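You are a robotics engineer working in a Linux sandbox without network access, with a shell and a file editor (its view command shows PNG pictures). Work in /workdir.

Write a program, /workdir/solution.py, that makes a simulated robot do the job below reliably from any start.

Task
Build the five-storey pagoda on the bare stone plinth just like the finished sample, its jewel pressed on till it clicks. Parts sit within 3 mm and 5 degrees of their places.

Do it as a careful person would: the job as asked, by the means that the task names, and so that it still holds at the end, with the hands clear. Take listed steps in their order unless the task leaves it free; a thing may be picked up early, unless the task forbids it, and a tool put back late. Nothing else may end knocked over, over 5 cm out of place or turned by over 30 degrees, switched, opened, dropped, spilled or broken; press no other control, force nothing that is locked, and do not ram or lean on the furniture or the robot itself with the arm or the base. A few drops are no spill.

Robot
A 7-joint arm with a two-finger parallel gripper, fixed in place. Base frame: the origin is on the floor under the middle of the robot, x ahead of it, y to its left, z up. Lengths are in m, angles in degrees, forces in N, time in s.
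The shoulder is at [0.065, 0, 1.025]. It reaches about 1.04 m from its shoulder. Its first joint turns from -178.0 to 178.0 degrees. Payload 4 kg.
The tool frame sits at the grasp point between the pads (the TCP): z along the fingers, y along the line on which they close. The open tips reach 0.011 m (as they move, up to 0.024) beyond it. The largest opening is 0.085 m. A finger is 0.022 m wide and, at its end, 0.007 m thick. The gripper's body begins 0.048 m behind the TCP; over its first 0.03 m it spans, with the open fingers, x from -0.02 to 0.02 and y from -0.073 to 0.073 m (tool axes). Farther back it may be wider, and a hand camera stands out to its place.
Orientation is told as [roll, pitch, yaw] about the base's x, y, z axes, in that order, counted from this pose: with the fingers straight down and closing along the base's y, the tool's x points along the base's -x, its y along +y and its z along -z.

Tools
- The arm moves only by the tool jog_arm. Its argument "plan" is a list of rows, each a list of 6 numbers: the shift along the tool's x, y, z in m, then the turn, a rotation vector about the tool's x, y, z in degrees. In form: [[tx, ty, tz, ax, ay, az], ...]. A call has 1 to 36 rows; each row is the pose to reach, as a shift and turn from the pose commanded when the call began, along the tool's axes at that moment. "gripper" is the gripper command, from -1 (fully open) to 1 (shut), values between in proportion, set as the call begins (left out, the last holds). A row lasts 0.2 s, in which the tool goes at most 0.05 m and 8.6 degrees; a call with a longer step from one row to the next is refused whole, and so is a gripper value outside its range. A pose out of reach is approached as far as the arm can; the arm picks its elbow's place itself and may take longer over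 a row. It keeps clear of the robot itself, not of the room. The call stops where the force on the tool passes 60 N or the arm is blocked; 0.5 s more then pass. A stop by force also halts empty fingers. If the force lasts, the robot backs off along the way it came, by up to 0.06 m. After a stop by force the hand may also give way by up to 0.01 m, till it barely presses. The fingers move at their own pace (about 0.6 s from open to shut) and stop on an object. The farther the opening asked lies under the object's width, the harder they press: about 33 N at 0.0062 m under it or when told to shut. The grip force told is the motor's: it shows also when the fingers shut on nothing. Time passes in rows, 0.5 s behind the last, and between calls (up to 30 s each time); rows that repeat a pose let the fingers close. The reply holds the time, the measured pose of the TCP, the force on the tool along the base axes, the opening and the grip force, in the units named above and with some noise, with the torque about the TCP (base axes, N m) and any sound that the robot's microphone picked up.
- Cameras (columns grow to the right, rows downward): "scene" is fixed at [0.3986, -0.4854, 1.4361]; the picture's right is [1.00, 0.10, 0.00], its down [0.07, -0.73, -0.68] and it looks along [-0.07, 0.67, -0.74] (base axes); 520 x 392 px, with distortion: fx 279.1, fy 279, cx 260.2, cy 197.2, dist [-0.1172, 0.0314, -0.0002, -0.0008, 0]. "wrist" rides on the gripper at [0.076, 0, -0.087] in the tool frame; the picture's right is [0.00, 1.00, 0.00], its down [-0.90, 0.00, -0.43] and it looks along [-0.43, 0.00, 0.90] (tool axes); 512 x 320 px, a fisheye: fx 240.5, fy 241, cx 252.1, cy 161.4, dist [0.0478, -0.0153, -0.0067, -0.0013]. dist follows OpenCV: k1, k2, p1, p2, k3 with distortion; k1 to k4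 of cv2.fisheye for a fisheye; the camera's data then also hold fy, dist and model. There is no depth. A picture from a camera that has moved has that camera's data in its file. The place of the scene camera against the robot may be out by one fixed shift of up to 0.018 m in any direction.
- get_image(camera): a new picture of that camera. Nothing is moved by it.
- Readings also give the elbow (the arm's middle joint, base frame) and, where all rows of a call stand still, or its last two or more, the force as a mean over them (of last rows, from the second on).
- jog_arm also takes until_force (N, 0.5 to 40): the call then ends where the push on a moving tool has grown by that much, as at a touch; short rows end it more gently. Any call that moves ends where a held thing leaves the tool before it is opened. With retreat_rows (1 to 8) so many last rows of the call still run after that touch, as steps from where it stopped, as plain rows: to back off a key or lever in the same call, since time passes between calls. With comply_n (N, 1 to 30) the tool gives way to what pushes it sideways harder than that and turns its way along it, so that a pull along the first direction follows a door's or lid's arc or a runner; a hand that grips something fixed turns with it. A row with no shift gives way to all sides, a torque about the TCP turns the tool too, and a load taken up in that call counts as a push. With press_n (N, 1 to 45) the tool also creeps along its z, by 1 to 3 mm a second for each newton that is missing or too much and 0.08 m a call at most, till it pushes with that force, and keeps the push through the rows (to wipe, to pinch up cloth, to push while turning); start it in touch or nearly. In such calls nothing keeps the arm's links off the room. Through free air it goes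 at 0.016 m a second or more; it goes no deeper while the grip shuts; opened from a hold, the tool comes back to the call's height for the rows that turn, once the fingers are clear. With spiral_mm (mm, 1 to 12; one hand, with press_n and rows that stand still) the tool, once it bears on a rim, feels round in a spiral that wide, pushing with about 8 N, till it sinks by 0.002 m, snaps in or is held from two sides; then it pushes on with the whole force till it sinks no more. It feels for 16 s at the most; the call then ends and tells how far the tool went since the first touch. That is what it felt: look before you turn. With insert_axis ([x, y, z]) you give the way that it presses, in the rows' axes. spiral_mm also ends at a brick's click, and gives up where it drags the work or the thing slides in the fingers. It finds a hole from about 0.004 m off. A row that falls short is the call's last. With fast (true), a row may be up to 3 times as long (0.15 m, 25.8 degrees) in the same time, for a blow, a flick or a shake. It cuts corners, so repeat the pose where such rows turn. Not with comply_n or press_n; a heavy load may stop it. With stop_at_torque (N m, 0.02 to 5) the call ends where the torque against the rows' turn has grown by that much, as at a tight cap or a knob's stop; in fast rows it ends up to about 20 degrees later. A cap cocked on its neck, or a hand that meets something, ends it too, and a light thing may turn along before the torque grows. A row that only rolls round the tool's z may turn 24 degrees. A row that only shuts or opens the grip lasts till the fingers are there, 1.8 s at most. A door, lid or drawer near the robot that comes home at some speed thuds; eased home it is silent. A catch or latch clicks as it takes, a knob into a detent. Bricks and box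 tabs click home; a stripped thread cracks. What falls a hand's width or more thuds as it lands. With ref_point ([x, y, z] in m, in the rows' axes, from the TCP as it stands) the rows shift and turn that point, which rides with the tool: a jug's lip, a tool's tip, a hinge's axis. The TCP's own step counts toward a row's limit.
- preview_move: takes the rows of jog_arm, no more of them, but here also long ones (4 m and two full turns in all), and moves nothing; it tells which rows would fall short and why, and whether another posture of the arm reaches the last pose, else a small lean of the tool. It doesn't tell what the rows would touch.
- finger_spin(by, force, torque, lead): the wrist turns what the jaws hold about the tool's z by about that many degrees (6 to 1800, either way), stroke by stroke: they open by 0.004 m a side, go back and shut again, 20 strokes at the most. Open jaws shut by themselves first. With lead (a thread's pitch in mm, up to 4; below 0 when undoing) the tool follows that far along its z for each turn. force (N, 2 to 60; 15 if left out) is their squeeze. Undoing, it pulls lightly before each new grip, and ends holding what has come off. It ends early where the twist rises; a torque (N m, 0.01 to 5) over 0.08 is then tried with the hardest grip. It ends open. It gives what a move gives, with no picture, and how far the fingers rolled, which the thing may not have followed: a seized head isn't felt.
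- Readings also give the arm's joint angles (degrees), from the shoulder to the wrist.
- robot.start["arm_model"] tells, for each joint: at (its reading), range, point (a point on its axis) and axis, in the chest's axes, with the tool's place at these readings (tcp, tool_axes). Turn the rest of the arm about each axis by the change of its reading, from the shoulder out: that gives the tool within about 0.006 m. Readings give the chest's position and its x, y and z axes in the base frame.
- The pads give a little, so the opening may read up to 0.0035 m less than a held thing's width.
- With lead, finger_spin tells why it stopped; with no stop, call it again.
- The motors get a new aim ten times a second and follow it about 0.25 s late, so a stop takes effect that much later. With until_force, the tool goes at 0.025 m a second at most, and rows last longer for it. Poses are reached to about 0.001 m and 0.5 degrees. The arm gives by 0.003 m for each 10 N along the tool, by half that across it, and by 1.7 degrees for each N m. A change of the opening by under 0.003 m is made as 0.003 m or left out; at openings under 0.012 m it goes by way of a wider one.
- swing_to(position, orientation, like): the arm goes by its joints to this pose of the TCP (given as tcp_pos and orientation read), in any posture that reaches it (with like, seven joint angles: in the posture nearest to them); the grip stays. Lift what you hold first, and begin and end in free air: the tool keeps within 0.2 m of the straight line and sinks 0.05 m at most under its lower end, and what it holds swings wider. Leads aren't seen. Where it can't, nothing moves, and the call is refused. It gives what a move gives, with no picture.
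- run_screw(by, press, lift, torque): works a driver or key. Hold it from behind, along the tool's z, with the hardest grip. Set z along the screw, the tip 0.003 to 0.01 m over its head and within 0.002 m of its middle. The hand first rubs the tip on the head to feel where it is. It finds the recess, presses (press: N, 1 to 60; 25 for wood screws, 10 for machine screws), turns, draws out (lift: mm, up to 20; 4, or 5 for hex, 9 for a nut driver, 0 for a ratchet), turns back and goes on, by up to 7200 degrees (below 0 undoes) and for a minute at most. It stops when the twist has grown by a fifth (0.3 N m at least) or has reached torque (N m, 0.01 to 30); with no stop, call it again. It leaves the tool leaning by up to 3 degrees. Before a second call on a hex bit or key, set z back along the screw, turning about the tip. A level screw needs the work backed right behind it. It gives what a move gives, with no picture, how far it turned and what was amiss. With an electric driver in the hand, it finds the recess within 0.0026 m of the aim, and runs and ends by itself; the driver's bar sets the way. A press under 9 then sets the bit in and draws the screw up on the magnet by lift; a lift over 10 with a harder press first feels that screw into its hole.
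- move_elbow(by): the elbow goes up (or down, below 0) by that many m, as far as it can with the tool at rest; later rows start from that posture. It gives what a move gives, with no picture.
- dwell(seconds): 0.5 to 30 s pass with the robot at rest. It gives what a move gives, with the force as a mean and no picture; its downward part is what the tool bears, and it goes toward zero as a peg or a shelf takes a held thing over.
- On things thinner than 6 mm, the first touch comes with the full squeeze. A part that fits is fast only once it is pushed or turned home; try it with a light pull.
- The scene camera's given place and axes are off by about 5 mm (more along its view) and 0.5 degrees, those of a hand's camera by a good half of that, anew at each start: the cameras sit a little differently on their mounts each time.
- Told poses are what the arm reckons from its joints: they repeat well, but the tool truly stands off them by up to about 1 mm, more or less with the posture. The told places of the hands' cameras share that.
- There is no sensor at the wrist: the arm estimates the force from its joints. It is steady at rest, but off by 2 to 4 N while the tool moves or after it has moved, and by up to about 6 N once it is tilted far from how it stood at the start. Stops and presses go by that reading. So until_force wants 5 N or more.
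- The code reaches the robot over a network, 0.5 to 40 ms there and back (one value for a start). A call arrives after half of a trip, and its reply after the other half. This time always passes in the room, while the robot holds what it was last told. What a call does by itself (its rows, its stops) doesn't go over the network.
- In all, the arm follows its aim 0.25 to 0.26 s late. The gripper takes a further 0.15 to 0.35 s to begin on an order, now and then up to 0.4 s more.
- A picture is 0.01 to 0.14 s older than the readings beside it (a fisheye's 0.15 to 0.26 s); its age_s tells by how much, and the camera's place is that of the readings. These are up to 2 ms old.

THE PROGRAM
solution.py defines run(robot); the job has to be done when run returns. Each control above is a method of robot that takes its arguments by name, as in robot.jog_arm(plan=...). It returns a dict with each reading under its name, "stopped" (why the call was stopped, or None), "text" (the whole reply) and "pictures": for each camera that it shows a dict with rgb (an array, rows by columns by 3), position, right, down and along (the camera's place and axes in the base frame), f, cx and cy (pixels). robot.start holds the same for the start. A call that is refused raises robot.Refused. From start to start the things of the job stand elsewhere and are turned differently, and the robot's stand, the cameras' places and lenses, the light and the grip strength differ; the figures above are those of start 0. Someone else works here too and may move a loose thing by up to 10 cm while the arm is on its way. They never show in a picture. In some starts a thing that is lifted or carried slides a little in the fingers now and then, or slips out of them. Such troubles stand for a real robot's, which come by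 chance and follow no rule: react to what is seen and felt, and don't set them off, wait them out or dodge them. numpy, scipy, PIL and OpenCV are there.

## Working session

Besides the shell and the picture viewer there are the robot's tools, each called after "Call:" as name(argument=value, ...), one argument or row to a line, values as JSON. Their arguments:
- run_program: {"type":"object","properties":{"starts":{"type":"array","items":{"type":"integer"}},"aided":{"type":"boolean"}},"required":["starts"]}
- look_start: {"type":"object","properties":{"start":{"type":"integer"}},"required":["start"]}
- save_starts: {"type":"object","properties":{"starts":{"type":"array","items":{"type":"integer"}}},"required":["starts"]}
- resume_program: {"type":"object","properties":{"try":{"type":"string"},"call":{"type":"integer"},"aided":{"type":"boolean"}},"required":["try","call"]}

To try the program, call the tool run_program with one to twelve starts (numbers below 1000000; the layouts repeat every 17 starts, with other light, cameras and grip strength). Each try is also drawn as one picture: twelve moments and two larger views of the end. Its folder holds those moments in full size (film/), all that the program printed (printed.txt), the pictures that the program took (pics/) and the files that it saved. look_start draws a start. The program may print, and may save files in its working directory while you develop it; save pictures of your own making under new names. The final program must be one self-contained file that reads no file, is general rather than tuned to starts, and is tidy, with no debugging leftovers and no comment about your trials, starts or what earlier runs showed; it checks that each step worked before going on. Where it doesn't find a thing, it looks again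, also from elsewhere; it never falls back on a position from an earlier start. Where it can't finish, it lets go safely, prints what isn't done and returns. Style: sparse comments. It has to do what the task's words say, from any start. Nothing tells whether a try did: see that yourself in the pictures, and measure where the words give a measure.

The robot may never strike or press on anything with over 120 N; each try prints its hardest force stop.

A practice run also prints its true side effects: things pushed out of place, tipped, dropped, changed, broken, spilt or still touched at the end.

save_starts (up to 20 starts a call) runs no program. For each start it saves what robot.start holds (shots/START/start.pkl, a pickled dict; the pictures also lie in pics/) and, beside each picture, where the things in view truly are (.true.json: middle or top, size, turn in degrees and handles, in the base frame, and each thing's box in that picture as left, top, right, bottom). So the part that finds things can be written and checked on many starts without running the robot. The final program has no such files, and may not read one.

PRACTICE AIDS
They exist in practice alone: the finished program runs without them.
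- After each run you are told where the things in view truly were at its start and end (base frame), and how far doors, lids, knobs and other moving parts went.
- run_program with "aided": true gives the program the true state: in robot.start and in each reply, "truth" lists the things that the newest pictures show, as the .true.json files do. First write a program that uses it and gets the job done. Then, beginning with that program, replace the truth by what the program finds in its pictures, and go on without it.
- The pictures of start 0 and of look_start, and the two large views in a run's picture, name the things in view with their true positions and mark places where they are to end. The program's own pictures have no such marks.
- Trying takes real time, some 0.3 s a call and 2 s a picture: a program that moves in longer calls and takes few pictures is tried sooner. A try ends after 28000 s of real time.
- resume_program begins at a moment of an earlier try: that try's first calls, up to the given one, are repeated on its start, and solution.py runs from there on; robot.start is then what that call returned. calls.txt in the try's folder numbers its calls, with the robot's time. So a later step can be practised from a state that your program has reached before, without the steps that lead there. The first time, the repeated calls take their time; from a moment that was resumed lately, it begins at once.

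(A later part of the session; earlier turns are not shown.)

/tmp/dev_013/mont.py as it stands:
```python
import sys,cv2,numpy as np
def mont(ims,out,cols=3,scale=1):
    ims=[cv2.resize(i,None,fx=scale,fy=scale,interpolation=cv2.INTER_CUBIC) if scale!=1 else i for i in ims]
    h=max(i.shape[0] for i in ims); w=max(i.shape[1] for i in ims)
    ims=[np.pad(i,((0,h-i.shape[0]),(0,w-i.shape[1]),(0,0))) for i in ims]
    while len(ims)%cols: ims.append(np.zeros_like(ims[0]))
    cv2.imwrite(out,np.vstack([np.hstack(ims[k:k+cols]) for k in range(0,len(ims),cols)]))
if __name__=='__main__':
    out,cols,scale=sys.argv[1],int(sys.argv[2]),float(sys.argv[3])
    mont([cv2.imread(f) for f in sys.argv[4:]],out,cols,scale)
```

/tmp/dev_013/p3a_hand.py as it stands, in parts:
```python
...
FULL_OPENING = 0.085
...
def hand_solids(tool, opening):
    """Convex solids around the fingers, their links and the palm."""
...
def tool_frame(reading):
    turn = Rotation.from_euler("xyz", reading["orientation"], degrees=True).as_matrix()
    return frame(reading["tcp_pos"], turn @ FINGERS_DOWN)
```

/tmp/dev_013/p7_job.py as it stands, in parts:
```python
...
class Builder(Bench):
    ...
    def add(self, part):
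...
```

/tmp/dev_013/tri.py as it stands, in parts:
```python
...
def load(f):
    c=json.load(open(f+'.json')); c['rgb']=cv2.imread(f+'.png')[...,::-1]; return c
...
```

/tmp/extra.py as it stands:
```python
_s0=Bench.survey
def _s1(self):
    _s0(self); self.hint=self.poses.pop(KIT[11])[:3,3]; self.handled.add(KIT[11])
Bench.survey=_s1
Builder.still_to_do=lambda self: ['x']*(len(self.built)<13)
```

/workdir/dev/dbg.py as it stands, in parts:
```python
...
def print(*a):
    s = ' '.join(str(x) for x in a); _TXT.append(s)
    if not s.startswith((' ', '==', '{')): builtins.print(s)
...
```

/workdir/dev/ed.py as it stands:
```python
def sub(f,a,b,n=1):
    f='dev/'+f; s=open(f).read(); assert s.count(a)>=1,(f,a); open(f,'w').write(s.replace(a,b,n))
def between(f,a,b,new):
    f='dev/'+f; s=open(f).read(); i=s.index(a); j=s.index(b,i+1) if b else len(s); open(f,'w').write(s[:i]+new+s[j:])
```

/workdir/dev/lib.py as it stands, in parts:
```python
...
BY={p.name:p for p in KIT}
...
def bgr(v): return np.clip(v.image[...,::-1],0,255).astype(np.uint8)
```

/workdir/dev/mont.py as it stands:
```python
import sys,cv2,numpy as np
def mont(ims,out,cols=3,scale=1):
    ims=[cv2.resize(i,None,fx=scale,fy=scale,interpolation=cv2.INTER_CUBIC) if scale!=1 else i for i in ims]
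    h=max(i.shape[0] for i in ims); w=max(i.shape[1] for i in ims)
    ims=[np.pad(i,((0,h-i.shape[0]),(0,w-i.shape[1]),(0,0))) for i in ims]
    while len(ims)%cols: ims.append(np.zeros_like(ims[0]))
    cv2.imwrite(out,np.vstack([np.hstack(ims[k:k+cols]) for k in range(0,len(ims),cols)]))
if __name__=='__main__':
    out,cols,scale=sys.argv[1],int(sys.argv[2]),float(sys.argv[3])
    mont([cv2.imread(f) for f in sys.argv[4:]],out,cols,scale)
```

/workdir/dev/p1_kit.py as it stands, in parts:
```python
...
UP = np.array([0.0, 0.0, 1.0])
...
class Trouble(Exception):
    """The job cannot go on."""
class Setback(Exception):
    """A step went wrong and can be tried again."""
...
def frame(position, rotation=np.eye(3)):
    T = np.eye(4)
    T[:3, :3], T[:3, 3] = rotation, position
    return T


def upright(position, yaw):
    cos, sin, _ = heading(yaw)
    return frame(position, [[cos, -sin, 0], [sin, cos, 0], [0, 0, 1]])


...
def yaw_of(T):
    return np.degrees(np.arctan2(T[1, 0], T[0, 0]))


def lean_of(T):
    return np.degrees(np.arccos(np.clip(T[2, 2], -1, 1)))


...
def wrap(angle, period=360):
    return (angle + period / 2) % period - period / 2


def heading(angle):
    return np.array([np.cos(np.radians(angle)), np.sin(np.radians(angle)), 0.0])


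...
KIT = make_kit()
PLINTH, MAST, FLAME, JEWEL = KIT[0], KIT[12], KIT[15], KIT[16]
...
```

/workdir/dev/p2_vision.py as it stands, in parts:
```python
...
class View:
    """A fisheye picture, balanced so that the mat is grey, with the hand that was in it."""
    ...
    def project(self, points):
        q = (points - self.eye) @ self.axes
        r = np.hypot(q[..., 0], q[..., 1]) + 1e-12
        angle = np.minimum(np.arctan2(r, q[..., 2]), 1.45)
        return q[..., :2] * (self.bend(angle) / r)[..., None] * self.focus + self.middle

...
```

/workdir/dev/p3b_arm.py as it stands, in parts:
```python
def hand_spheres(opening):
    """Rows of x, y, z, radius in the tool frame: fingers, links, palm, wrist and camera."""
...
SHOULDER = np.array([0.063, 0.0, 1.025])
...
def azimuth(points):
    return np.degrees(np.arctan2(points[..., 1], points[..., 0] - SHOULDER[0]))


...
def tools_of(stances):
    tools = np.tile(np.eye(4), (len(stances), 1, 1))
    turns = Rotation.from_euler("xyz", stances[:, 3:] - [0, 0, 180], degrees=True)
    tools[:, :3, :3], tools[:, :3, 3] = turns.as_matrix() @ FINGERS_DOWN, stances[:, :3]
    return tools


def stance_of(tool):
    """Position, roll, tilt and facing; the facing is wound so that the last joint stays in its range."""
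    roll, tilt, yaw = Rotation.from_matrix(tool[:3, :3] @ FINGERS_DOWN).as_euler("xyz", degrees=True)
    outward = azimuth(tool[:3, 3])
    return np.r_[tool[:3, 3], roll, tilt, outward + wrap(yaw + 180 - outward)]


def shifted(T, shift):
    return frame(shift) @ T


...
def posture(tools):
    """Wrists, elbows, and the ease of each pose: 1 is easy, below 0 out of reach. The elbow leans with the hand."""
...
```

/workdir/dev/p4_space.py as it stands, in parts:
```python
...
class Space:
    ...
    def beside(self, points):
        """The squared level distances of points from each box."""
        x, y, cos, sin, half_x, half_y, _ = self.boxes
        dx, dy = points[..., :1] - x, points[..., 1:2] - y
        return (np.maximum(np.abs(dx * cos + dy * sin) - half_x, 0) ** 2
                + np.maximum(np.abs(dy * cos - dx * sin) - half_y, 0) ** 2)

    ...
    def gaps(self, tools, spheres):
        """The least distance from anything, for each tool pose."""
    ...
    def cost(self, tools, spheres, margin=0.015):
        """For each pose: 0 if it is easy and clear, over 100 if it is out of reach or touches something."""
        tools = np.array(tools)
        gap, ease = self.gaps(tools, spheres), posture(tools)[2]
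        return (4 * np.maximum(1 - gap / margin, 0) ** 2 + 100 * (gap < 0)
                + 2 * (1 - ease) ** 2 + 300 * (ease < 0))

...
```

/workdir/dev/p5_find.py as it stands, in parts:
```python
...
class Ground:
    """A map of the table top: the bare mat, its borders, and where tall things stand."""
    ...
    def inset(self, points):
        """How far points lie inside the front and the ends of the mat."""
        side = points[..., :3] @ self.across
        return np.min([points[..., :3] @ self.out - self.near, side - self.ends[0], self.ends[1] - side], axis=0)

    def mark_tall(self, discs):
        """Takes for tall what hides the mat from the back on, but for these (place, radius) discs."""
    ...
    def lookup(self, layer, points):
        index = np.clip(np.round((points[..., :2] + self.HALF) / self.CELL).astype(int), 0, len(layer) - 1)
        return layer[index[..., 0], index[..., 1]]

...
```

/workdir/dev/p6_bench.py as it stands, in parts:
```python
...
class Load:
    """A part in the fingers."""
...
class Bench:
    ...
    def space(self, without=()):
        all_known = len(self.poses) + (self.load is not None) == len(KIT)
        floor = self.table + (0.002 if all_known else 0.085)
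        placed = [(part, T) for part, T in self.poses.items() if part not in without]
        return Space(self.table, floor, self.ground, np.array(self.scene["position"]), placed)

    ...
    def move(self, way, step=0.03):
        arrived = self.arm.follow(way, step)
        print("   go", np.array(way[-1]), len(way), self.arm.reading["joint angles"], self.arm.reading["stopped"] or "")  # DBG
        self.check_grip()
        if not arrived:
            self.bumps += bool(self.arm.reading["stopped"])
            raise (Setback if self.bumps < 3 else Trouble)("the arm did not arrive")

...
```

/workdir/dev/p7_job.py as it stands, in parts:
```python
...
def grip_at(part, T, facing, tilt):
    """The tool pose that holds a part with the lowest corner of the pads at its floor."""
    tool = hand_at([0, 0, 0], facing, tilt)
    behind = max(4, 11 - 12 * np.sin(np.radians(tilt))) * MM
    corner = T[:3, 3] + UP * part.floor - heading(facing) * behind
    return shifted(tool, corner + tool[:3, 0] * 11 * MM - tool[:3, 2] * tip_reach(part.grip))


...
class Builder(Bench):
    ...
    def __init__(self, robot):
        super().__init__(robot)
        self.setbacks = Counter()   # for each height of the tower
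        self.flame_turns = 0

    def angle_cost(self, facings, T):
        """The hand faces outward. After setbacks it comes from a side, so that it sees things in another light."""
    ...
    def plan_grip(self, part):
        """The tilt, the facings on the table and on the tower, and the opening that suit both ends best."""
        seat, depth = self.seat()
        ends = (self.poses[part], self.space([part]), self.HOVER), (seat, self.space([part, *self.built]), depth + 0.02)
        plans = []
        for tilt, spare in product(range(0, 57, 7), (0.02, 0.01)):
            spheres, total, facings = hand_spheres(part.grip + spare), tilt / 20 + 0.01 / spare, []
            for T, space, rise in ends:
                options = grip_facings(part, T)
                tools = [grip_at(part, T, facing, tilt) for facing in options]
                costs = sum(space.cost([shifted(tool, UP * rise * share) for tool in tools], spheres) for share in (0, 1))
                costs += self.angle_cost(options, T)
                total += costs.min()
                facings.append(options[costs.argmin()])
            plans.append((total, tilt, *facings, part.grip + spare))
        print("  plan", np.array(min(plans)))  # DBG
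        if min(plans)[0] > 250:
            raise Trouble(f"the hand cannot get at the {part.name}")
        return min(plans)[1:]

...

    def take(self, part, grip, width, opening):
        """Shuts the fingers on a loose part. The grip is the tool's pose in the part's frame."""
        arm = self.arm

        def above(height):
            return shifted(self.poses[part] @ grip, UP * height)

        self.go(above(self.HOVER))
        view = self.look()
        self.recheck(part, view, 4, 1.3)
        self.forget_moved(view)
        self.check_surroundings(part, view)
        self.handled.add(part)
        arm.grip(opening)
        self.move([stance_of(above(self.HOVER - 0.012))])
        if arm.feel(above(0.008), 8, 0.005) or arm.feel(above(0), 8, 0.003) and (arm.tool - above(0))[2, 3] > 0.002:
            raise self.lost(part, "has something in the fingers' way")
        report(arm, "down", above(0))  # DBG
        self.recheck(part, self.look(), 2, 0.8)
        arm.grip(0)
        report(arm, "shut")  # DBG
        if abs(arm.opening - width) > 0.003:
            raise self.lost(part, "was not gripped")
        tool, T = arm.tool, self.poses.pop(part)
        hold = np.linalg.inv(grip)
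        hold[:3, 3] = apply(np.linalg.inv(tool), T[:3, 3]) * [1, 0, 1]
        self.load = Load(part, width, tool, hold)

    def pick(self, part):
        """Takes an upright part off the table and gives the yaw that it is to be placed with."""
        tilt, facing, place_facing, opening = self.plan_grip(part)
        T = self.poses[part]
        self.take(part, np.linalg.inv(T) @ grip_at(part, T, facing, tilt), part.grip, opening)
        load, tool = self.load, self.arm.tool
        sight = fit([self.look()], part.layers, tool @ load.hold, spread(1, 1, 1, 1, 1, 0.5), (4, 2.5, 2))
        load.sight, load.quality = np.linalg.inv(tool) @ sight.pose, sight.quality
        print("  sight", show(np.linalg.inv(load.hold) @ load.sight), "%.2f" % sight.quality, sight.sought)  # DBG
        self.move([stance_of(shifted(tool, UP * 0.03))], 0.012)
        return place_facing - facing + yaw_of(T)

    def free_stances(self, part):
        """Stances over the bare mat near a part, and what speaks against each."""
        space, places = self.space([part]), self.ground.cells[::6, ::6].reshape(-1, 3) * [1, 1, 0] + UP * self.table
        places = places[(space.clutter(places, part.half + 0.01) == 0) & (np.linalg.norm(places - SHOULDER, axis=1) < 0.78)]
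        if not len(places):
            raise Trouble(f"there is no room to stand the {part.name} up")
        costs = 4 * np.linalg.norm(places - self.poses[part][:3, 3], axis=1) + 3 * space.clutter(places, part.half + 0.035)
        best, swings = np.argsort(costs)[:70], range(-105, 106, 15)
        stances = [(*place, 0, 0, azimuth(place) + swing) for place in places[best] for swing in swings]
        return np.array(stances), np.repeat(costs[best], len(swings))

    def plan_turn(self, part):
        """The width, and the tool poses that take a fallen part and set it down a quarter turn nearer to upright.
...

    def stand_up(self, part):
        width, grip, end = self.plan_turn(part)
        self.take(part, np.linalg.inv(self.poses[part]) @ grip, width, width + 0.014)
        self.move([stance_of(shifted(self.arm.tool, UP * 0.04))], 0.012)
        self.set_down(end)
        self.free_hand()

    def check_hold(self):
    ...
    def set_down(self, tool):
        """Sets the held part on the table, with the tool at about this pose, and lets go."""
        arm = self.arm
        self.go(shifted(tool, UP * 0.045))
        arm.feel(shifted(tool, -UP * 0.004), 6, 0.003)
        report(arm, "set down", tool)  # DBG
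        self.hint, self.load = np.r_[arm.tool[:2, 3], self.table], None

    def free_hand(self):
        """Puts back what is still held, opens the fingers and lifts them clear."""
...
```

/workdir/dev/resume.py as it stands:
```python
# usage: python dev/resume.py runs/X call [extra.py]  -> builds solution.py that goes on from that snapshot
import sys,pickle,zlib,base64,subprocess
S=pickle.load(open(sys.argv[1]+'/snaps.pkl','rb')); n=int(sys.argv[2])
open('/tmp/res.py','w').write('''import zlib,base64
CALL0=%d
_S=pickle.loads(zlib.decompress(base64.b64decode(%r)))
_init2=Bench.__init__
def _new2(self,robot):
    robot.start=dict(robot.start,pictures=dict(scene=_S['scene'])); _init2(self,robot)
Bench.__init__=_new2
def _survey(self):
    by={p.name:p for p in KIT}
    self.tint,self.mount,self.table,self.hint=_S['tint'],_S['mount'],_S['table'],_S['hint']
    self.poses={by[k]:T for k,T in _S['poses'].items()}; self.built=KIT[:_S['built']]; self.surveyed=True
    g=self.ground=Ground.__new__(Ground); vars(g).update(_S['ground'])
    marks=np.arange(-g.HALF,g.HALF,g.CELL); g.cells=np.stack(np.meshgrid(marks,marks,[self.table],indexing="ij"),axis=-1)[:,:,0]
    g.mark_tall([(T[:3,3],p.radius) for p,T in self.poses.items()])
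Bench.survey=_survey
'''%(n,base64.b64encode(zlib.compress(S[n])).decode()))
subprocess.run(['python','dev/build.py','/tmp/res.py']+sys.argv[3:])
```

View /workdir/runs/032_start125/film.png

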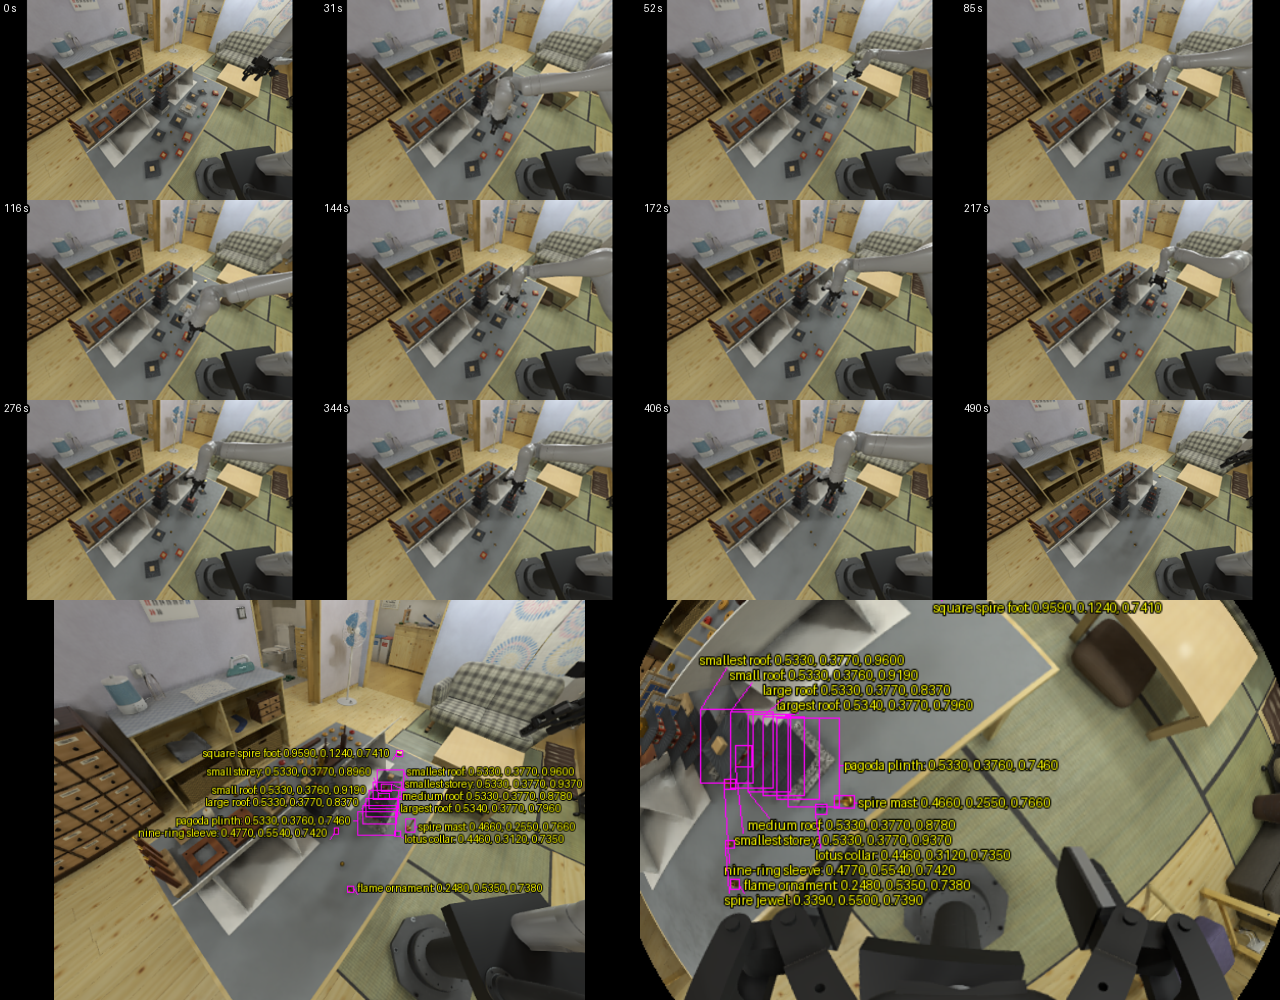

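```bash
cd /workdir; cat dev/lib.py | head -60; cat dev/t_turn.py
```

```text
import os,pickle,json,glob,sys,time
H=os.path.dirname(os.path.abspath(__file__))
for _f in sorted(glob.glob(H+'/p[0-9]*.py')): exec(compile(open(_f).read(),_f,'exec'))
sys.path.insert(0,H)
def show(T): return '%s %s' % (np.round(T[:3, 3] * 1000, 1), np.round(Rotation.from_matrix(T[:3, :3]).as_euler('xyz', degrees=True), 1))
from mont import mont
def truth(s):
    T={}
    for c in('scene','wrist'):
        for t in json.load(open(f'{H}/../shots/{s%17}/pics/000_{c}.true.json'))['things']: T[t['name']]=t
    al={'pagoda plinth':'plinth','square spire foot':'spire foot','spire mast':'mast','spire jewel':'jewel'}
    return {al.get(k,k):v for k,v in T.items()}
BY={p.name:p for p in KIT}
def oldviews(f,mount=np.zeros(6),tint=None):
    L=pickle.load(open(f,'rb'))
    if tint is None: tint=mat_tint(L[0][1]['pictures']['wrist']['rgb'])
    return [(t,View(r['pictures']['wrist'],tint,mount,hand_solids(tool_frame(l),l['opening']))) for t,r,l in L]
def overlay(v,layers,T,half=50,sc=3,beneath=(),hidden=()):
    c=v.project(apply(T,np.concatenate([V for m,V in layers[-2:]])).mean(0)); u=np.clip(c.astype(int)-half,0,v.size-2*half)
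    im=cv2.resize(np.clip(v.image[u[1]:u[1]+2*half,u[0]:u[0]+2*half,::-1],0,255).astype(np.uint8),None,fx=sc,fy=sc,interpolation=cv2.INTER_CUBIC)
    P=outline(v,[(m,apply(T,V)) for m,V in layers],beneath,v.covered(hidden))[0]
    for p in v.project(P): cv2.circle(im,tuple(int(q) for q in (p-u+0.5)*sc),0 if sc<4 else 1,(255,0,255),-1)
    return im
def logof(s):
    for d in ('007','008','006'):
        f=f'{H}/../runs/{d}_start{s}/log.pkl'
        if os.path.exists(f): return f
np.set_printoptions(precision=2,suppress=True,linewidth=170)
def runviews(d):
    S=pickle.load(open(d+'/state.pkl','rb')); return S,oldviews(d+'/log.pkl',S['mount'],S['tint'])
def bgr(v): return np.clip(v.image[...,::-1],0,255).astype(np.uint8)
# for fallen parts thrown at random over the layouts: how many plans till upright
import sys; sys.path.insert(0,'dev')
from lib import *
import lib, builtins
rng=np.random.default_rng(int(sys.argv[1]))
lib.print=lambda *a:None
stats=Counter()
for d in sorted(glob.glob('runs/025_start*')+glob.glob('runs/023_start[45678]')):
    S=pickle.load(open(d+'/snaps.pkl','rb'))
    if len(S)<16: continue
    snaps=[pickle.loads(v) for v in S.values()]
    for trial in range(5):
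        s=snaps[rng.integers(len(snaps))]
        b=Builder.__new__(Builder); b.scene=s['scene']; b.table=s['table']; b.load=None
        g=Ground.__new__(Ground); vars(g).update(s['ground']); marks=np.arange(-g.HALF,g.HALF,g.CELL)
        g.cells=np.stack(np.meshgrid(marks,marks,[b.table],indexing='ij'),axis=-1)[:,:,0]
        b.poses={BY[n]:T for n,T in s['poses'].items()}; g.mark_tall([(T[:3,3],p.radius) for p,T in b.poses.items()]); b.ground=g
        part=KIT[s['built']]
        if not part.fallen(): continue
        a,c=b.poses[part][:3,3],b.poses[PLINTH][:3,3]
        sp=b.space([part])
        for k in range(500):
            xy=a+(c-a)*rng.uniform(0,1)+np.r_[rng.normal(size=2)*0.03,0]; xy[2]=b.table
            if np.sqrt(sp.beside(xy[None]).min())>max(part.radius,part.height/2)+0.002 and g.inset(xy)>0.015 and g.lookup(g.room,xy)>0.03: break
        rests=part.fallen(); T=upright(xy,rng.uniform(0,360))@rests[rng.integers(len(rests))]
        b.poses[part]=T; leans=[round(lean_of(T))]
        try:
            while lean_of(b.poses[part])>45 and len(leans)<7:
                w,grip,end=b.plan_turn(part); T=end@np.linalg.inv(grip)@b.poses[part]
                base=footing(part,T); base[2,3]=b.table
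                T=base@min(rests+[np.eye(4)],key=lambda R:abs(lean_of(R)-lean_of(T)))
                b.poses[part]=T; leans.append(round(lean_of(T)))
            res='ok' if leans[-1]<45 else 'LOOP'
        except Trouble as e: res='TROUBLE'; leans.append(str(e)+' yaw-az %.0f plinth %.3f'%(wrap(yaw_of(footing(part,b.poses[part]))-azimuth(xy)),np.linalg.norm((xy-c)[:2])))
        stats[res]+=1
        builtins.print(d[5:],part.name,xy[:2].round(2),'gap %.3f'%np.sqrt(sp.beside(xy[None]).min()),leans,res)
builtins.print(stats)
```

```bash
cd /workdir; cat > dev/t_moved.py <<'EOF'
# the next part moved by up to 10 cm: how often is there no good grip
import sys; sys.path.insert(0,'dev')
from lib import *
import lib, builtins
last=[None]
def pr(*a):
    if a and a[0]=="  plan": last[0]=a[1]
lib.print=pr
def bench(s):
    b=Builder.__new__(Builder); b.scene=s['scene']; b.table=s['table']; b.load=None; b.setbacks=Counter()
    g=Ground.__new__(Ground); vars(g).update(s['ground']); marks=np.arange(-g.HALF,g.HALF,g.CELL)
    g.cells=np.stack(np.meshgrid(marks,marks,[b.table],indexing='ij'),axis=-1)[:,:,0]
    b.poses={BY[n]:T for n,T in s['poses'].items()}; g.mark_tall([(T[:3,3],p.radius) for p,T in b.poses.items()]); b.ground=g
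    b.built=KIT[:s['built']]
    return b
if __name__=='__main__':
  rng=np.random.default_rng(int(sys.argv[1]))
  stats=Counter(); seen=set()
  for d in sorted(glob.glob('runs/025_start*')+glob.glob('runs/026_start*')+glob.glob('runs/032_start*')):
    lay=int(d.split('start')[1])%17
    S=pickle.load(open(d+'/snaps.pkl','rb'))
    if len(S)<16 or lay in seen: continue
    seen.add(lay)
    for v in S.values():
        s=pickle.loads(v); b=bench(s); part=KIT[s['built']]; T0=b.poses[part]
        if lean_of(T0)>45: continue
        sp=b.space([part]); g=b.ground
        for trial in range(3):
            for k in range(500):
                xy=T0[:3,3]+heading(rng.uniform(0,360))*rng.uniform(0.04,0.1)
                if np.sqrt(sp.beside(xy[None]).min())>part.radius+0.005 and g.inset(xy)>part.radius and g.lookup(g.room,xy)>part.radius+0.005: break
            else: continue
            b.poses[part]=upright(xy,yaw_of(T0)+rng.uniform(-30,30))
            try: b.plan_grip(part)
            except Trouble: pass
            c=last[0][0]; stats['n']+=1; stats['>30']+=c>30; stats['>100']+=c>100; stats['>250']+=c>250
            if c>30: builtins.print(lay,part.name,xy[:2].round(3),'r %.3f'%np.linalg.norm((xy-SHOULDER)[:2]),'gap %.3f tall %.3f plinth %.3f'%(np.sqrt(sp.beside(xy[None]).min())-part.half,g.lookup(g.room,xy)-part.half,np.linalg.norm((xy-b.poses[PLINTH][:3,3])[:2])),last[0],flush=True)
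  builtins.print(stats,sorted(seen))
EOF
time python dev/t_moved.py 0
```

```text
13 flame ornament [0.6  0.26] r 0.595 gap 0.006 tall 0.131 plinth 0.083 [112.87  28.   262.19 370.58   0.04]
5 jewel [0.39 0.35] r 0.475 gap 0.011 tall 0.169 plinth 0.082 [109.67  56.   -16.4   90.2    0.03]
8 jewel [0.4  0.27] r 0.435 gap 0.011 tall 0.164 plinth 0.092 [108.93  56.    99.82  74.52   0.03]
Counter({'n': 891, '>30': np.int64(3), '>100': np.int64(3), '>250': np.int64(0)}) [0, 1, 2, 3, 4, 5, 6, 7, 8, 9, 10, 11, 12, 13, 14, 15, 16]
real	1m43.186s
user	1m27.491s
sys	0m1.072s
```

```bash
cd /workdir; grep -h "  plan \[" runs/02[56]*/trace.txt runs/032*/trace.txt | awk '{gsub(/\[/,""); print $2}' | sort -n | awk '{a[NR]=$1} END{print NR, a[int(NR/2)], a[int(NR*0.9)], a[int(NR*0.97)], a[int(NR*0.99)], a[NR-3],a[NR-2],a[NR-1], a[NR]}'; grep -c "Trying again" runs/02[56]*/trace.txt runs/032*/trace.txt | tr '\n' ' '; grep -h "Trying again" runs/02[56]*/trace.txt runs/032*/trace.txt | sed 's/the [a-z -]* \(storey\|roof\|foot\|mast\|collar\|sleeve\|ornament\|jewel\)//' | sort | uniq -c
```

```text
491 0.87 1.69 2.55 3.51 8.12 9.42 10.43 277.78
runs/025_start10/trace.txt:0 runs/025_start11/trace.txt:2 runs/025_start12/trace.txt:0 runs/025_start13/trace.txt:5 runs/025_start14/trace.txt:0 runs/025_start15/trace.txt:0 runs/025_start16/trace.txt:1 runs/025_start2/trace.txt:0 runs/025_start9/trace.txt:0 runs/026_start17/trace.txt:6 runs/026_start18/trace.txt:2 runs/026_start20/trace.txt:3 runs/026_start21/trace.txt:0 runs/026_start22/trace.txt:0 runs/026_start23/trace.txt:2 runs/026_start24/trace.txt:12 runs/026_start25/trace.txt:0 runs/026_start27/trace.txt:2 runs/026_start32/trace.txt:1 runs/032_start125/trace.txt:1 runs/032_start142/trace.txt:0 runs/032_start187/trace.txt:0 runs/032_start272/trace.txt:1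 runs/032_start340/trace.txt:1 runs/032_start357/trace.txt:1 runs/032_start41/trace.txt:1 runs/032_start425/trace.txt:0 runs/032_start431/trace.txt:0 runs/032_start45/trace.txt:1 runs/032_start46/trace.txt:0 runs/032_start47/trace.txt:0       3 Trying again:  did not go on.
      2 Trying again:  had fallen over.
      1 Trying again:  has something in the fingers' way.
     18 Trying again:  is not where it was.
     12 Trying again:  slipped out.
      1 Trying again: something new stands near .
      1 Trying again: the jewel had fallen over.
      1 Trying again: the jewel slipped out.
      1 Trying again: the mast slipped out.
      1 Trying again: the plinth is not in its place.
      1 Trying again: the top of the tower was not seen in its place.
```

```bash
cd /workdir; cat > /tmp/t.py <<'EOF'
import sys; sys.path.insert(0,'dev')
from t_moved import *
S=pickle.load(open('runs/032_start125/snaps.pkl','rb')); b=bench(pickle.loads(S[275])); part=BY['spire foot']; T=b.poses[part]
sp=b.space([part]); sph=hand_spheres(part.grip+0.02)
builtins.print(azimuth(T[:3,3]), yaw_of(T))
for facing in (-31,-20,-10,0,8,20,30,45,59):
    row=[]
    for tilt in range(28,85,7):
        tool=grip_at(part,T,facing,tilt); tools=np.array([tool,shifted(tool,UP*0.078)])
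        row.append('%5.1f/%5.1f|%3.0f'%(*posture(tools)[2], sp.gaps(tools,sph).min()*1000))
    builtins.print(facing,' '.join(row))
EOF
python /tmp/t.py
```

```text
7.95533113318421 59.034459876594305
-31  -1.7/ -1.8|-20  -1.1/ -1.2|-25  -0.6/ -0.6|-29  -0.2/ -0.1|-29   0.1/  0.3|-33   0.3/  0.6|-30   0.4/  0.6|-32  -0.1/  0.1|-33  -0.5/ -0.3|-31
-20  -1.2/ -1.3| -3  -0.5/ -0.6| -5   0.1/  0.1| -8   0.7/  0.7|-14   0.7/  0.9|-11   0.4/  0.5|-13   0.3/  0.3|-11  -0.3/  0.0|-14  -0.8/ -0.6|-41
-10  -0.9/ -1.0| 12  -0.1/ -0.2| 10   0.6/  0.6|  7   0.5/  0.8|  7  -0.0/  0.2|  5  -0.4/ -0.3| -1  -0.7/ -0.7| -9  -0.6/ -0.8|-14  -1.3/ -0.9|-25
0  -0.7/ -0.9| 19   0.1/  0.0| 19   0.9/  0.9| 18   0.1/  0.4| 10  -0.5/ -0.3|  6  -1.1/ -0.9|  3  -1.5/ -1.4|  0  -1.4/ -1.7| -6  -2.1/ -1.7|-54
8  -0.7/ -0.8| 19   0.1/  0.1| 19   0.8/  0.9| 19   0.0/  0.3| 16  -0.7/ -0.4| 13  -1.3/ -1.1| 11  -2.0/ -1.7|  9  -2.6/ -2.3|-79  -2.5/ -2.6|-93
20  -0.8/ -0.9| 19   0.0/ -0.1| 19   0.8/  0.8| 19   0.3/  0.5| 18  -0.4/ -0.1| 18  -0.9/ -0.7| 14  -1.2/ -1.2|  9  -1.1/ -1.3| -6  -1.7/ -1.3|-24
30  -1.0/ -1.2| 19  -0.3/ -0.3| 19   0.4/  0.4| 19   0.8/  1.0| 18   0.2/  0.4| 18  -0.1/ -0.0| 14  -0.3/ -0.3|  9  -0.5/ -0.4| -6  -1.1/ -0.8|-22
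45  -1.6/ -1.7| 19  -1.0/ -1.1| 19  -0.5/ -0.5| 19  -0.0/  0.1| 18   0.3/  0.5| 18   0.5/  0.8| 14   0.4/  0.6|  9  -0.1/  0.1| -6  -0.5/ -0.4|-22
59  -2.3/ -2.4| 19  -1.9/ -2.0| 19  -1.6/ -1.6| 19  -1.3/ -1.2| 18  -1.1/ -1.0| 18  -1.0/ -0.8| 14  -1.1/ -0.7|  9  -1.2/ -0.8| -6  -1.4/ -0.9|-22
```

```bash
cd /workdir; cat > /tmp/e.py <<'EOF'
import sys; sys.path.insert(0,'dev')
from ed import *
f='p7_job.py'
sub(f,'''        self.flame_turns = 0
''','''        self.flame_turns = 0
        self.fetched = set()
''')
sub(f,'''        if min(plans)[0] > 250:
            raise Trouble(f"the hand cannot get at the {part.name}")
''','''        if min(plans)[0] > 100 and part not in self.fetched and self.fetch(part):
            raise Setback(f"the {part.name} had to be fetched first")
        if min(plans)[0] > 250:
            raise Trouble(f"the hand cannot get at the {part.name}")
''')
sub(f,'''    def take(self, part, grip, width, opening):
        """Shuts the fingers on a loose part. The grip is the tool's pose in the part's frame."""
        arm = self.arm
''','''    def take(self, part, tool, opening, narrowest, widest):
        """Shuts the fingers on a loose part, at this pose or as far off it as the part turns out to be."""
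        arm, grip = self.arm, np.linalg.inv(self.poses[part]) @ tool
''')
sub(f,'''        if abs(arm.opening - width) > 0.003:
''','''        if not narrowest - 0.003 < arm.opening < widest + 0.003:
''')
sub(f,'''        self.load = Load(part, width, tool, hold)
''','''        self.load = Load(part, narrowest, tool, hold)
''')
sub(f,'''        self.take(part, np.linalg.inv(T) @ grip_at(part, T, facing, tilt), part.grip, opening)
''','''        self.take(part, grip_at(part, T, facing, tilt), opening, part.grip, part.grip)
''')
sub(f,'''there is no room to stand the {part.name} up''','''there is no room to set the {part.name} down''')
sub(f,'''    def stand_up(self, part):
        width, grip, end = self.plan_turn(part)
        self.take(part, np.linalg.inv(self.poses[part]) @ grip, width, width + 0.014)
        self.move([stance_of(shifted(self.arm.tool, UP * 0.04))], 0.012)
        self.set_down(end)
        self.free_hand()
''','''    def transfer(self, part, grip, end, narrowest, widest):
        """Takes a part with the tool at one pose and leaves it on the table at another."""
        self.take(part, grip, widest + 0.014, narrowest, widest)
        self.move([stance_of(shifted(self.arm.tool, UP * 0.04))], 0.012)
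        self.set_down(end)
        self.free_hand()

    def stand_up(self, part):
        width, grip, end = self.plan_turn(part)
        self.transfer(part, grip, end, width, width)

    def fetch(self, part):
        """Moves a part that stands awkwardly into the open, held askew if need be. Tells whether it could."""
        T, space, widest = self.poses[part], self.space([part]), part.grip * (1.42 if part.square else 1)
        spheres = hand_spheres(min(widest + 0.014, FULL_OPENING))
        skews, tilts = np.array(list(product(range(0, 360, 10), range(0, 71, 7)))).T
        grips = [grip_at(part, T, yaw_of(T) + part.grip_turn + skew, tilt) for skew, tilt in zip(skews, tilts)]
        costs = sum(space.cost([shifted(grip, UP * rise) for grip in grips], spheres) for rise in (0, self.HOVER))
        best = np.argmin(costs + np.abs(wrap(skews, 90)) / 10 + tilts / 20)
        if costs[best] > 100:
            return False
        stances, wishes = self.free_stances(part)
        ends = tools_of(stances + [0, 0, grips[best][2, 3] - self.table, 0, tilts[best], 0])
        print("  fetch", skews[best], tilts[best], costs[best], stance_of(ends[np.argmin(space.cost(ends, spheres) + wishes)]), np.min(space.cost(ends, spheres) + wishes))  # DBG
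        self.transfer(part, grips[best], ends[np.argmin(space.cost(ends, spheres) + wishes)], 0.7 * part.grip, widest)
        self.fetched.add(part)
        return True
''')
EOF
python /tmp/e.py && python dev/resume.py runs/032_start125 275
```

```text
1734 lines
```

Call:
resume_program(
  try="032_start125",
  call=275,
)

```text
start 125: the program ran to its end; ended at 774 s after 158 calls; force stops 0; side effects: none; picture: runs/033_start125/film.png
truly, at the start (base frame, m): pagoda plinth middle [0.534, 0.376, 0.746], turned -38.0 degrees; largest storey middle [0.289, 0.446, 0.749], turned 147.0 degrees; largest roof middle [0.422, 0.482, 0.744], turned -36.0 degrees; large storey middle [0.687, 0.058, 0.745], turned 165.0 degrees; large roof middle [0.658, 0.298, 0.744], turned -39.0 degrees; medium storey middle [0.553, 0.223, 0.745], turned 136.0 degrees; medium roof middle [0.117, 0.692, 0.744], turned 5.0 degrees; small storey middle [0.192, 0.517, 0.745], turned 51.0 degrees; small roof middle [0.322, 0.64, 0.744], turned 149.0 degrees; smallest storey middle [0.186, 0.62, 0.745], turned -129.0 degrees; smallest roof middle [0.713, 0.186, 0.744], turned -82.0 degrees; square spire foot middle [0.877, 0.088, 0.741], turned 65.0 degrees; spire mast middle [0.466, 0.255, 0.766], turned 153.0 degrees; lotus collar middle [0.446, 0.312, 0.735], turned -68.0 degrees; nine-ring sleeve middle [0.477, 0.554, 0.742], turned 74.0 degrees; flame ornament middle [0.248, 0.535, 0.738], turned 51.0 degrees
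truly, at the end (base frame, m): pagoda plinth middle [0.533, 0.376, 0.746], turned -38.0 degrees; largest roof middle [0.534, 0.377, 0.796], turned -38.0 degrees; large roof middle [0.533, 0.377, 0.837], turned 52.0 degrees; medium roof middle [0.533, 0.377, 0.878], turned -38.0 degrees; small storey middle [0.533, 0.377, 0.895], turned 52.0 degrees; small roof middle [0.533, 0.377, 0.919], turned 52.0 degrees; smallest storey middle [0.533, 0.377, 0.936], turned -128.0 degrees; smallest roof middle [0.533, 0.377, 0.96], turned -39.0 degrees; square spire foot middle [0.534, 0.377, 0.974], turned 141.0 degrees; spire mast middle [0.533, 0.377, 1.014], turned -170.0 degrees; lotus collar middle [0.533, 0.377, 0.996], turned -136.0 degrees; nine-ring sleeve middle [0.534, 0.377, 1.014], turned 95.0 degrees; flame ornament middle [0.533, 0.377, 1.034], turned -38.0 degrees; spire jewel middle [0.533, 0.377, 1.053], turned -121.0 degrees
Trying again: the spire foot had to be fetched first.
The pagoda is built and its jewel has clicked home.
```

```bash
cd /workdir; grep -n -A22 "== spire foot" runs/033_start125/trace.txt | cut -c1-200 | head -70; grep -n "stray\|something new" runs/032_start45/trace.txt
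```

```text
19:== spire foot 481.7
20-  plan [277.78  56.   329.03 322.01   0.05]
21-  fetch 340 56 0.06407698761268853 [ 0.78  0.06  0.76  0.   56.   64.78] 0.7599921875458446
22-   go [ 0.94  0.11  0.83  0.   56.   39.03] 1 [-15.5, 79.5, -42.9, 40.7, -7.5, 27.8, 64.7] 
23-   pic 0 call 277
24-  fit [958.6 125.2 729.8] [ 0.   0.  58.4] 0.76 0.95 74
25-   go [ 0.94  0.11  0.82  0.   56.   38.43] 1 [-15.4, 80.4, -43.0, 41.1, -7.6, 26.4, 65.1] 
26-   down [-0.19 -0.04 -0.1 ] [ 0.1   0.2  -0.13] F [-2.3, 0.8, 1.3] open 0.0512 0.0  
27-   pic 1 call 282
28-  fit [958.8 124.7 729.8] [ 0.   0.  58.9] 0.86 0.99 117
29-   shut  F [-0.8, 0.2, 1.0] open 0.026 24.5  
30-   go [ 0.94  0.11  0.8   0.2  56.2  38.7 ] 1 [-15.8, 83.1, -44.5, 41.0, -7.2, 24.7, 67.6] 
31-   carry 2 z 0.070 clutter 0.0/9
32-   go [ 0.78  0.06  0.8   0.   56.   64.78] 1 [-35.7, 80.9, -55.4, 59.4, -1.8, 44.4, 90.1] 
33-   set down [ 0.2 -0.1  0.1] [0.4  0.2  0.52] F [-0.9, -0.1, 7.4] open 0.026 25.0  
34-Trying again: the spire foot had to be fetched first.
35-   go [ 0.74  0.06  0.89  0.   10.    4.77] 1 [5.4, 50.6, 1.4, 56.6, -0.9, 62.9, 0.7] 
36-   pic 2 call 294
37-   go [  0.76   0.1    0.84  -0.    10.   -33.71] 1 [15.0, 60.5, 13.0, 45.1, -5.4, 67.7, -41.1] 
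38-   pic 3 call 296
39-   go [ 0.77  0.06  0.84 -0.   10.   46.29] 1 [-1.8, 61.2, -10.5, 44.3, 3.0, 67.5, 42.3] 
40-   pic 4 call 298
41-   match spire foot 0.92 q 0.90 lean 0 [788.9  80.  729.8] [ 0.   0.  66.3]
--
47:== spire foot 522.3
48-  plan [  1.49  14.   336.33  52.01   0.05]
49-   go [  0.79   0.08   0.84   0.    14.   -23.67] 1 [13.5, 60.7, 11.8, 47.0, -3.4, 60.9, -31.1] 
50-   pic 5 call 300
51-  fit [789.1  80.2 729.8] [ 0.   0.  65.9] 0.94 0.92 76
52-   go [  0.79   0.08   0.82  -0.    14.   -24.09] 1 [13.7, 61.4, 11.9, 47.9, -3.5, 59.4, -31.7] 
53-   down [ 0.28 -0.25  0.28] [-0.2  -0.1  -0.11] F [1.2, 0.1, 1.5] open 0.0461 0.1  
54-   pic 6 call 305
55-  fit [788.9  79.9 729.8] [ 0.   0.  66.2] 0.98 0.98 121
56-   shut  F [1.2, 0.2, 1.4] open 0.026 24.7  
57-   pic 7 call 307
58-  sight [-0.   0.1  0.2] [-0.1 -0.1  0. ] 0.98 57
59-   go [  0.79   0.08   0.79  -0.2   14.   -24.2 ] 1 [13.6, 63.9, 11.8, 49.2, -3.6, 55.6, -32.0] 
60-  station (250, np.float64(0.11), 0) 3.5
61-   carry 2 z 0.293 clutter 0.0/18
62-   go [ 0.6   0.27  1.02 -0.   14.   52.01] 1 [15.1, 33.1, -14.9, 68.2, 2.5, 66.8, 24.6] 
63-   pic 8 call 310
64-  hold slide 0.9 lean 0.3 0.97/0.98 1 0.026
65-  top [533.  376.5 945. ] [ 0.   0.  52.3] 0.61 37 was [532.7 375.9 944.7] [ 0.   0.  52.1]
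66-  top [533.  376.5 945.3] [ 0.   0.  52.5] 0.62 37 was [533.  376.5 945. ] [ 0.   0.  52.3]
67-   go [ 0.53  0.37  1.02 -0.   14.   52.01] 1 [28.5, 32.7, -14.3, 69.0, 5.1, 65.5, 10.8] 
68-   go [ 0.53  0.37  1.01 -0.   14.   52.01] 1 [28.5, 33.1, -14.3, 70.4, 5.2, 63.7, 10.7] 
69-   entry [ 0.03  0.29 -0.02] [-0.1  -0.    0.09] F [0.4, 0.6, 1.6] open 0.026 24.6  
90:  stray [0.41 0.19 0.75] 75 1.7527140760196316
131:  stray [0.15 0.42 0.75] 42 1.8957685614111592
218:  stray [0.83 0.16 0.75] 253 0.5345206430615452
219:Trying again: something new stands near the medium storey.
302:  stray [0.8  0.18 0.75] 79 3.200019047304393
394:  stray [ 0.73 -0.09  0.75] 1427 2.5663230241626143
```

View /workdir/runs/033_start125/film.png

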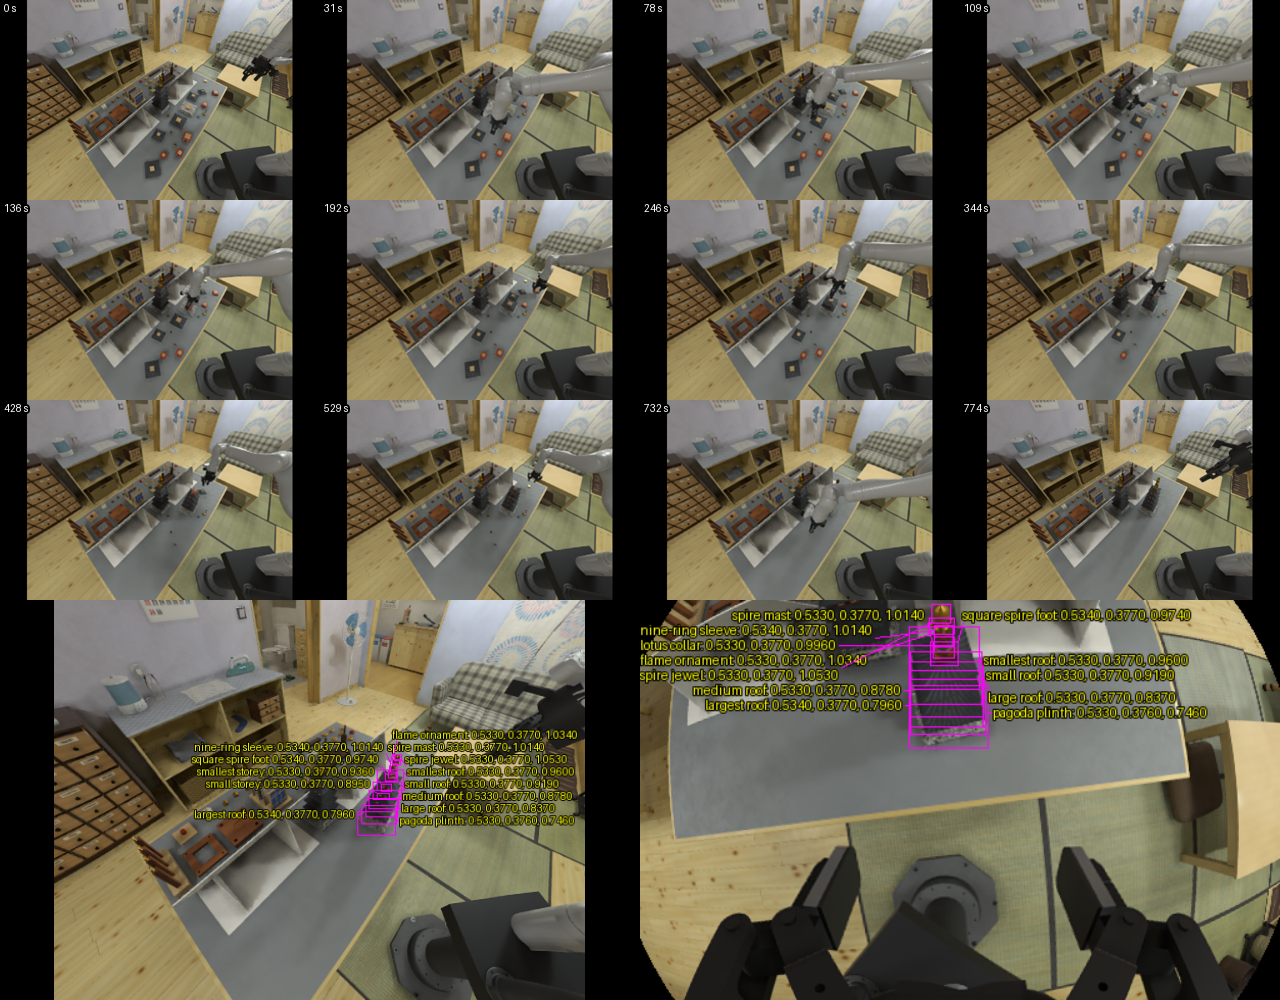

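```bash
cd /workdir; sed -n 208,240p runs/032_start45/trace.txt | cut -c1-220; cat dev/crop.py; cat > /tmp/t.py <<'EOF'
import sys; sys.path.insert(0,'dev')
from lib import *
d='runs/032_start45'
L=pickle.load(open(d+'/log.pkl','rb')); S=pickle.load(open(d+'/state.pkl','rb'))
import re
lines=open(d+'/trace.txt').read().split('\n')[:219]
k=int([l for l in lines if l.startswith('   pic')][-1].split()[1])
t,r,l=L[k]; v=View(r['pictures']['wrist'],S['tint'],S['mount'],hand_solids(tool_frame(l),l['opening']))
im=bgr(v).copy(); p=v.project(np.array([0.83,0.16,0.75])); cv2.circle(im,tuple(int(x) for x in p),25,(255,0,255),1)
col=np.array([(0,0,0),(0,200,255),(0,0,255),(0,255,0)],np.uint8)[v.colour]
cv2.imwrite('/tmp/m.png',cv2.resize(np.hstack([r['pictures']['wrist']['rgb'][...,::-1],im,col]),None,fx=1.2,fy=1.2))
EOF
python /tmp/t.py
```

```text
   go [ 0.47  0.36  0.87  0.    0.   48.9 ] 2 [41.0, 40.8, 0.1, 81.4, -0.1, 57.7, 8.0] 
   in [-0.35 -0.21  0.  ] [ 0.  0. -0.] F [0.0, 0.1, 0.0] open 0.03 36.4 stopped in row 3: the force on the tool chang 
   pic 55 call 161
  top [468.8 355.9 823.1] [-0.  0. 49.] 0.83 73 was [468.8 355.3 822.5] [ 0.   0.  48.9]
  snap 161
== medium storey 308.5
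  plan [  3.16  28.    71.38 318.64   0.07]
   go [ 0.8   0.1   0.84  0.   28.   71.38] 1 [-8.2, 69.0, -20.5, 35.8, -8.0, 68.2, 75.9] 
   pic 56 call 163
  fit [801.8 107.7 729.5] [ 0.   0.  71.2] 0.94 1.00 221
  stray [0.83 0.16 0.75] 253 0.5345206430615452
Trying again: something new stands near the medium storey.
   go [ 0.66  0.06  0.92  0.   10.    5.32] 1 [10.5, 38.3, 9.5, 75.6, -7.5, 56.5, 5.5] 
   pic 57 call 167
   go [ 0.45  0.25  0.92  0.   10.   32.59] 1 [32.7, 22.0, 0.6, 104.1, -0.3, 44.0, 0.3] 
   pic 58 call 169
   go [ 0.26  0.44  0.92  0.   10.   66.43] 1 [57.7, 25.0, -11.4, 100.0, 7.0, 45.6, -5.8] 
   pic 59 call 171
   go [ 0.06  0.62  0.91  0.   20.   90.22] 1 [80.9, 37.0, -14.6, 84.7, 13.7, 39.8, -9.9] 
   pic 60 call 173
   go [ 0.29  0.31  0.85  0.    0.   53.7 ] 1 [48.0, 27.2, -6.8, 113.6, 4.9, 39.1, -4.3] 
   pic 61 call 175
   go [ 0.77  0.1   0.84  0.   10.    8.24] 3 [10.1, 59.8, 5.9, 46.6, -5.8, 64.1, 3.1] 
   pic 62 call 177
   go [ 0.73 -0.02  0.85  0.    0.   -2.14] 1 [0.2, 60.7, 7.5, 42.9, -6.8, 76.6, 2.8] 
   pic 63 call 179
  sorted 7 13 12 ['nine-ring sleeve', 'mast', 'medium storey', 'jewel', 'small storey', 'flame ornament', 'medium roof', 'small roof', 'smallest roof', 'spire foot', 'smallest storey', 'lotus collar']
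  snap 179
== medium storey 341.2
  plan [  3.14  28.    71.24 318.64   0.07]
   go [ 0.8   0.1   0.84  0.   28.   71.24] 1 [-8.7, 69.2, -22.5, 35.9, -6.1, 67.9, 75.2] 
   pic 64 call 181
  fit [801.9 108.1 729.5] [ 0.   0.  71.4] 0.97 1.00 223
import sys; sys.path.insert(0,'dev')
from lib import *
d=sys.argv[1]; P=np.array(eval(sys.argv[2])); ids=eval(sys.argv[3]); half=int(sys.argv[4]) if len(sys.argv)>4 else 40
S=pickle.load(open(d+'/state.pkl','rb')); L=pickle.load(open(d+'/log.pkl','rb'))
ims=[]
for i in ids:
    t,r,l=L[i]; v=View(r['pictures']['wrist'],S['tint'],S['mount'],hand_solids(tool_frame(l),l['opening']))
    c=v.project(P); u=np.clip(c.astype(int)-half,0,v.size-2*half)
    raw=np.clip(r['pictures']['wrist']['rgb'][...,::-1]/S['tint'][::-1],0,255).astype(np.uint8)
    im=cv2.resize(raw[u[1]:u[1]+2*half,u[0]:u[0]+2*half],(320,320),interpolation=cv2.INTER_CUBIC)
    cv2.putText(im,str(i),(3,15),0,0.5,(0,0,255)); ims.append(im)
while len(ims)%4: ims.append(ims[0]*0)
cv2.imwrite('/tmp/m.png',np.vstack([np.hstack(ims[k:k+4]) for k in range(0,len(ims),4)]))
```

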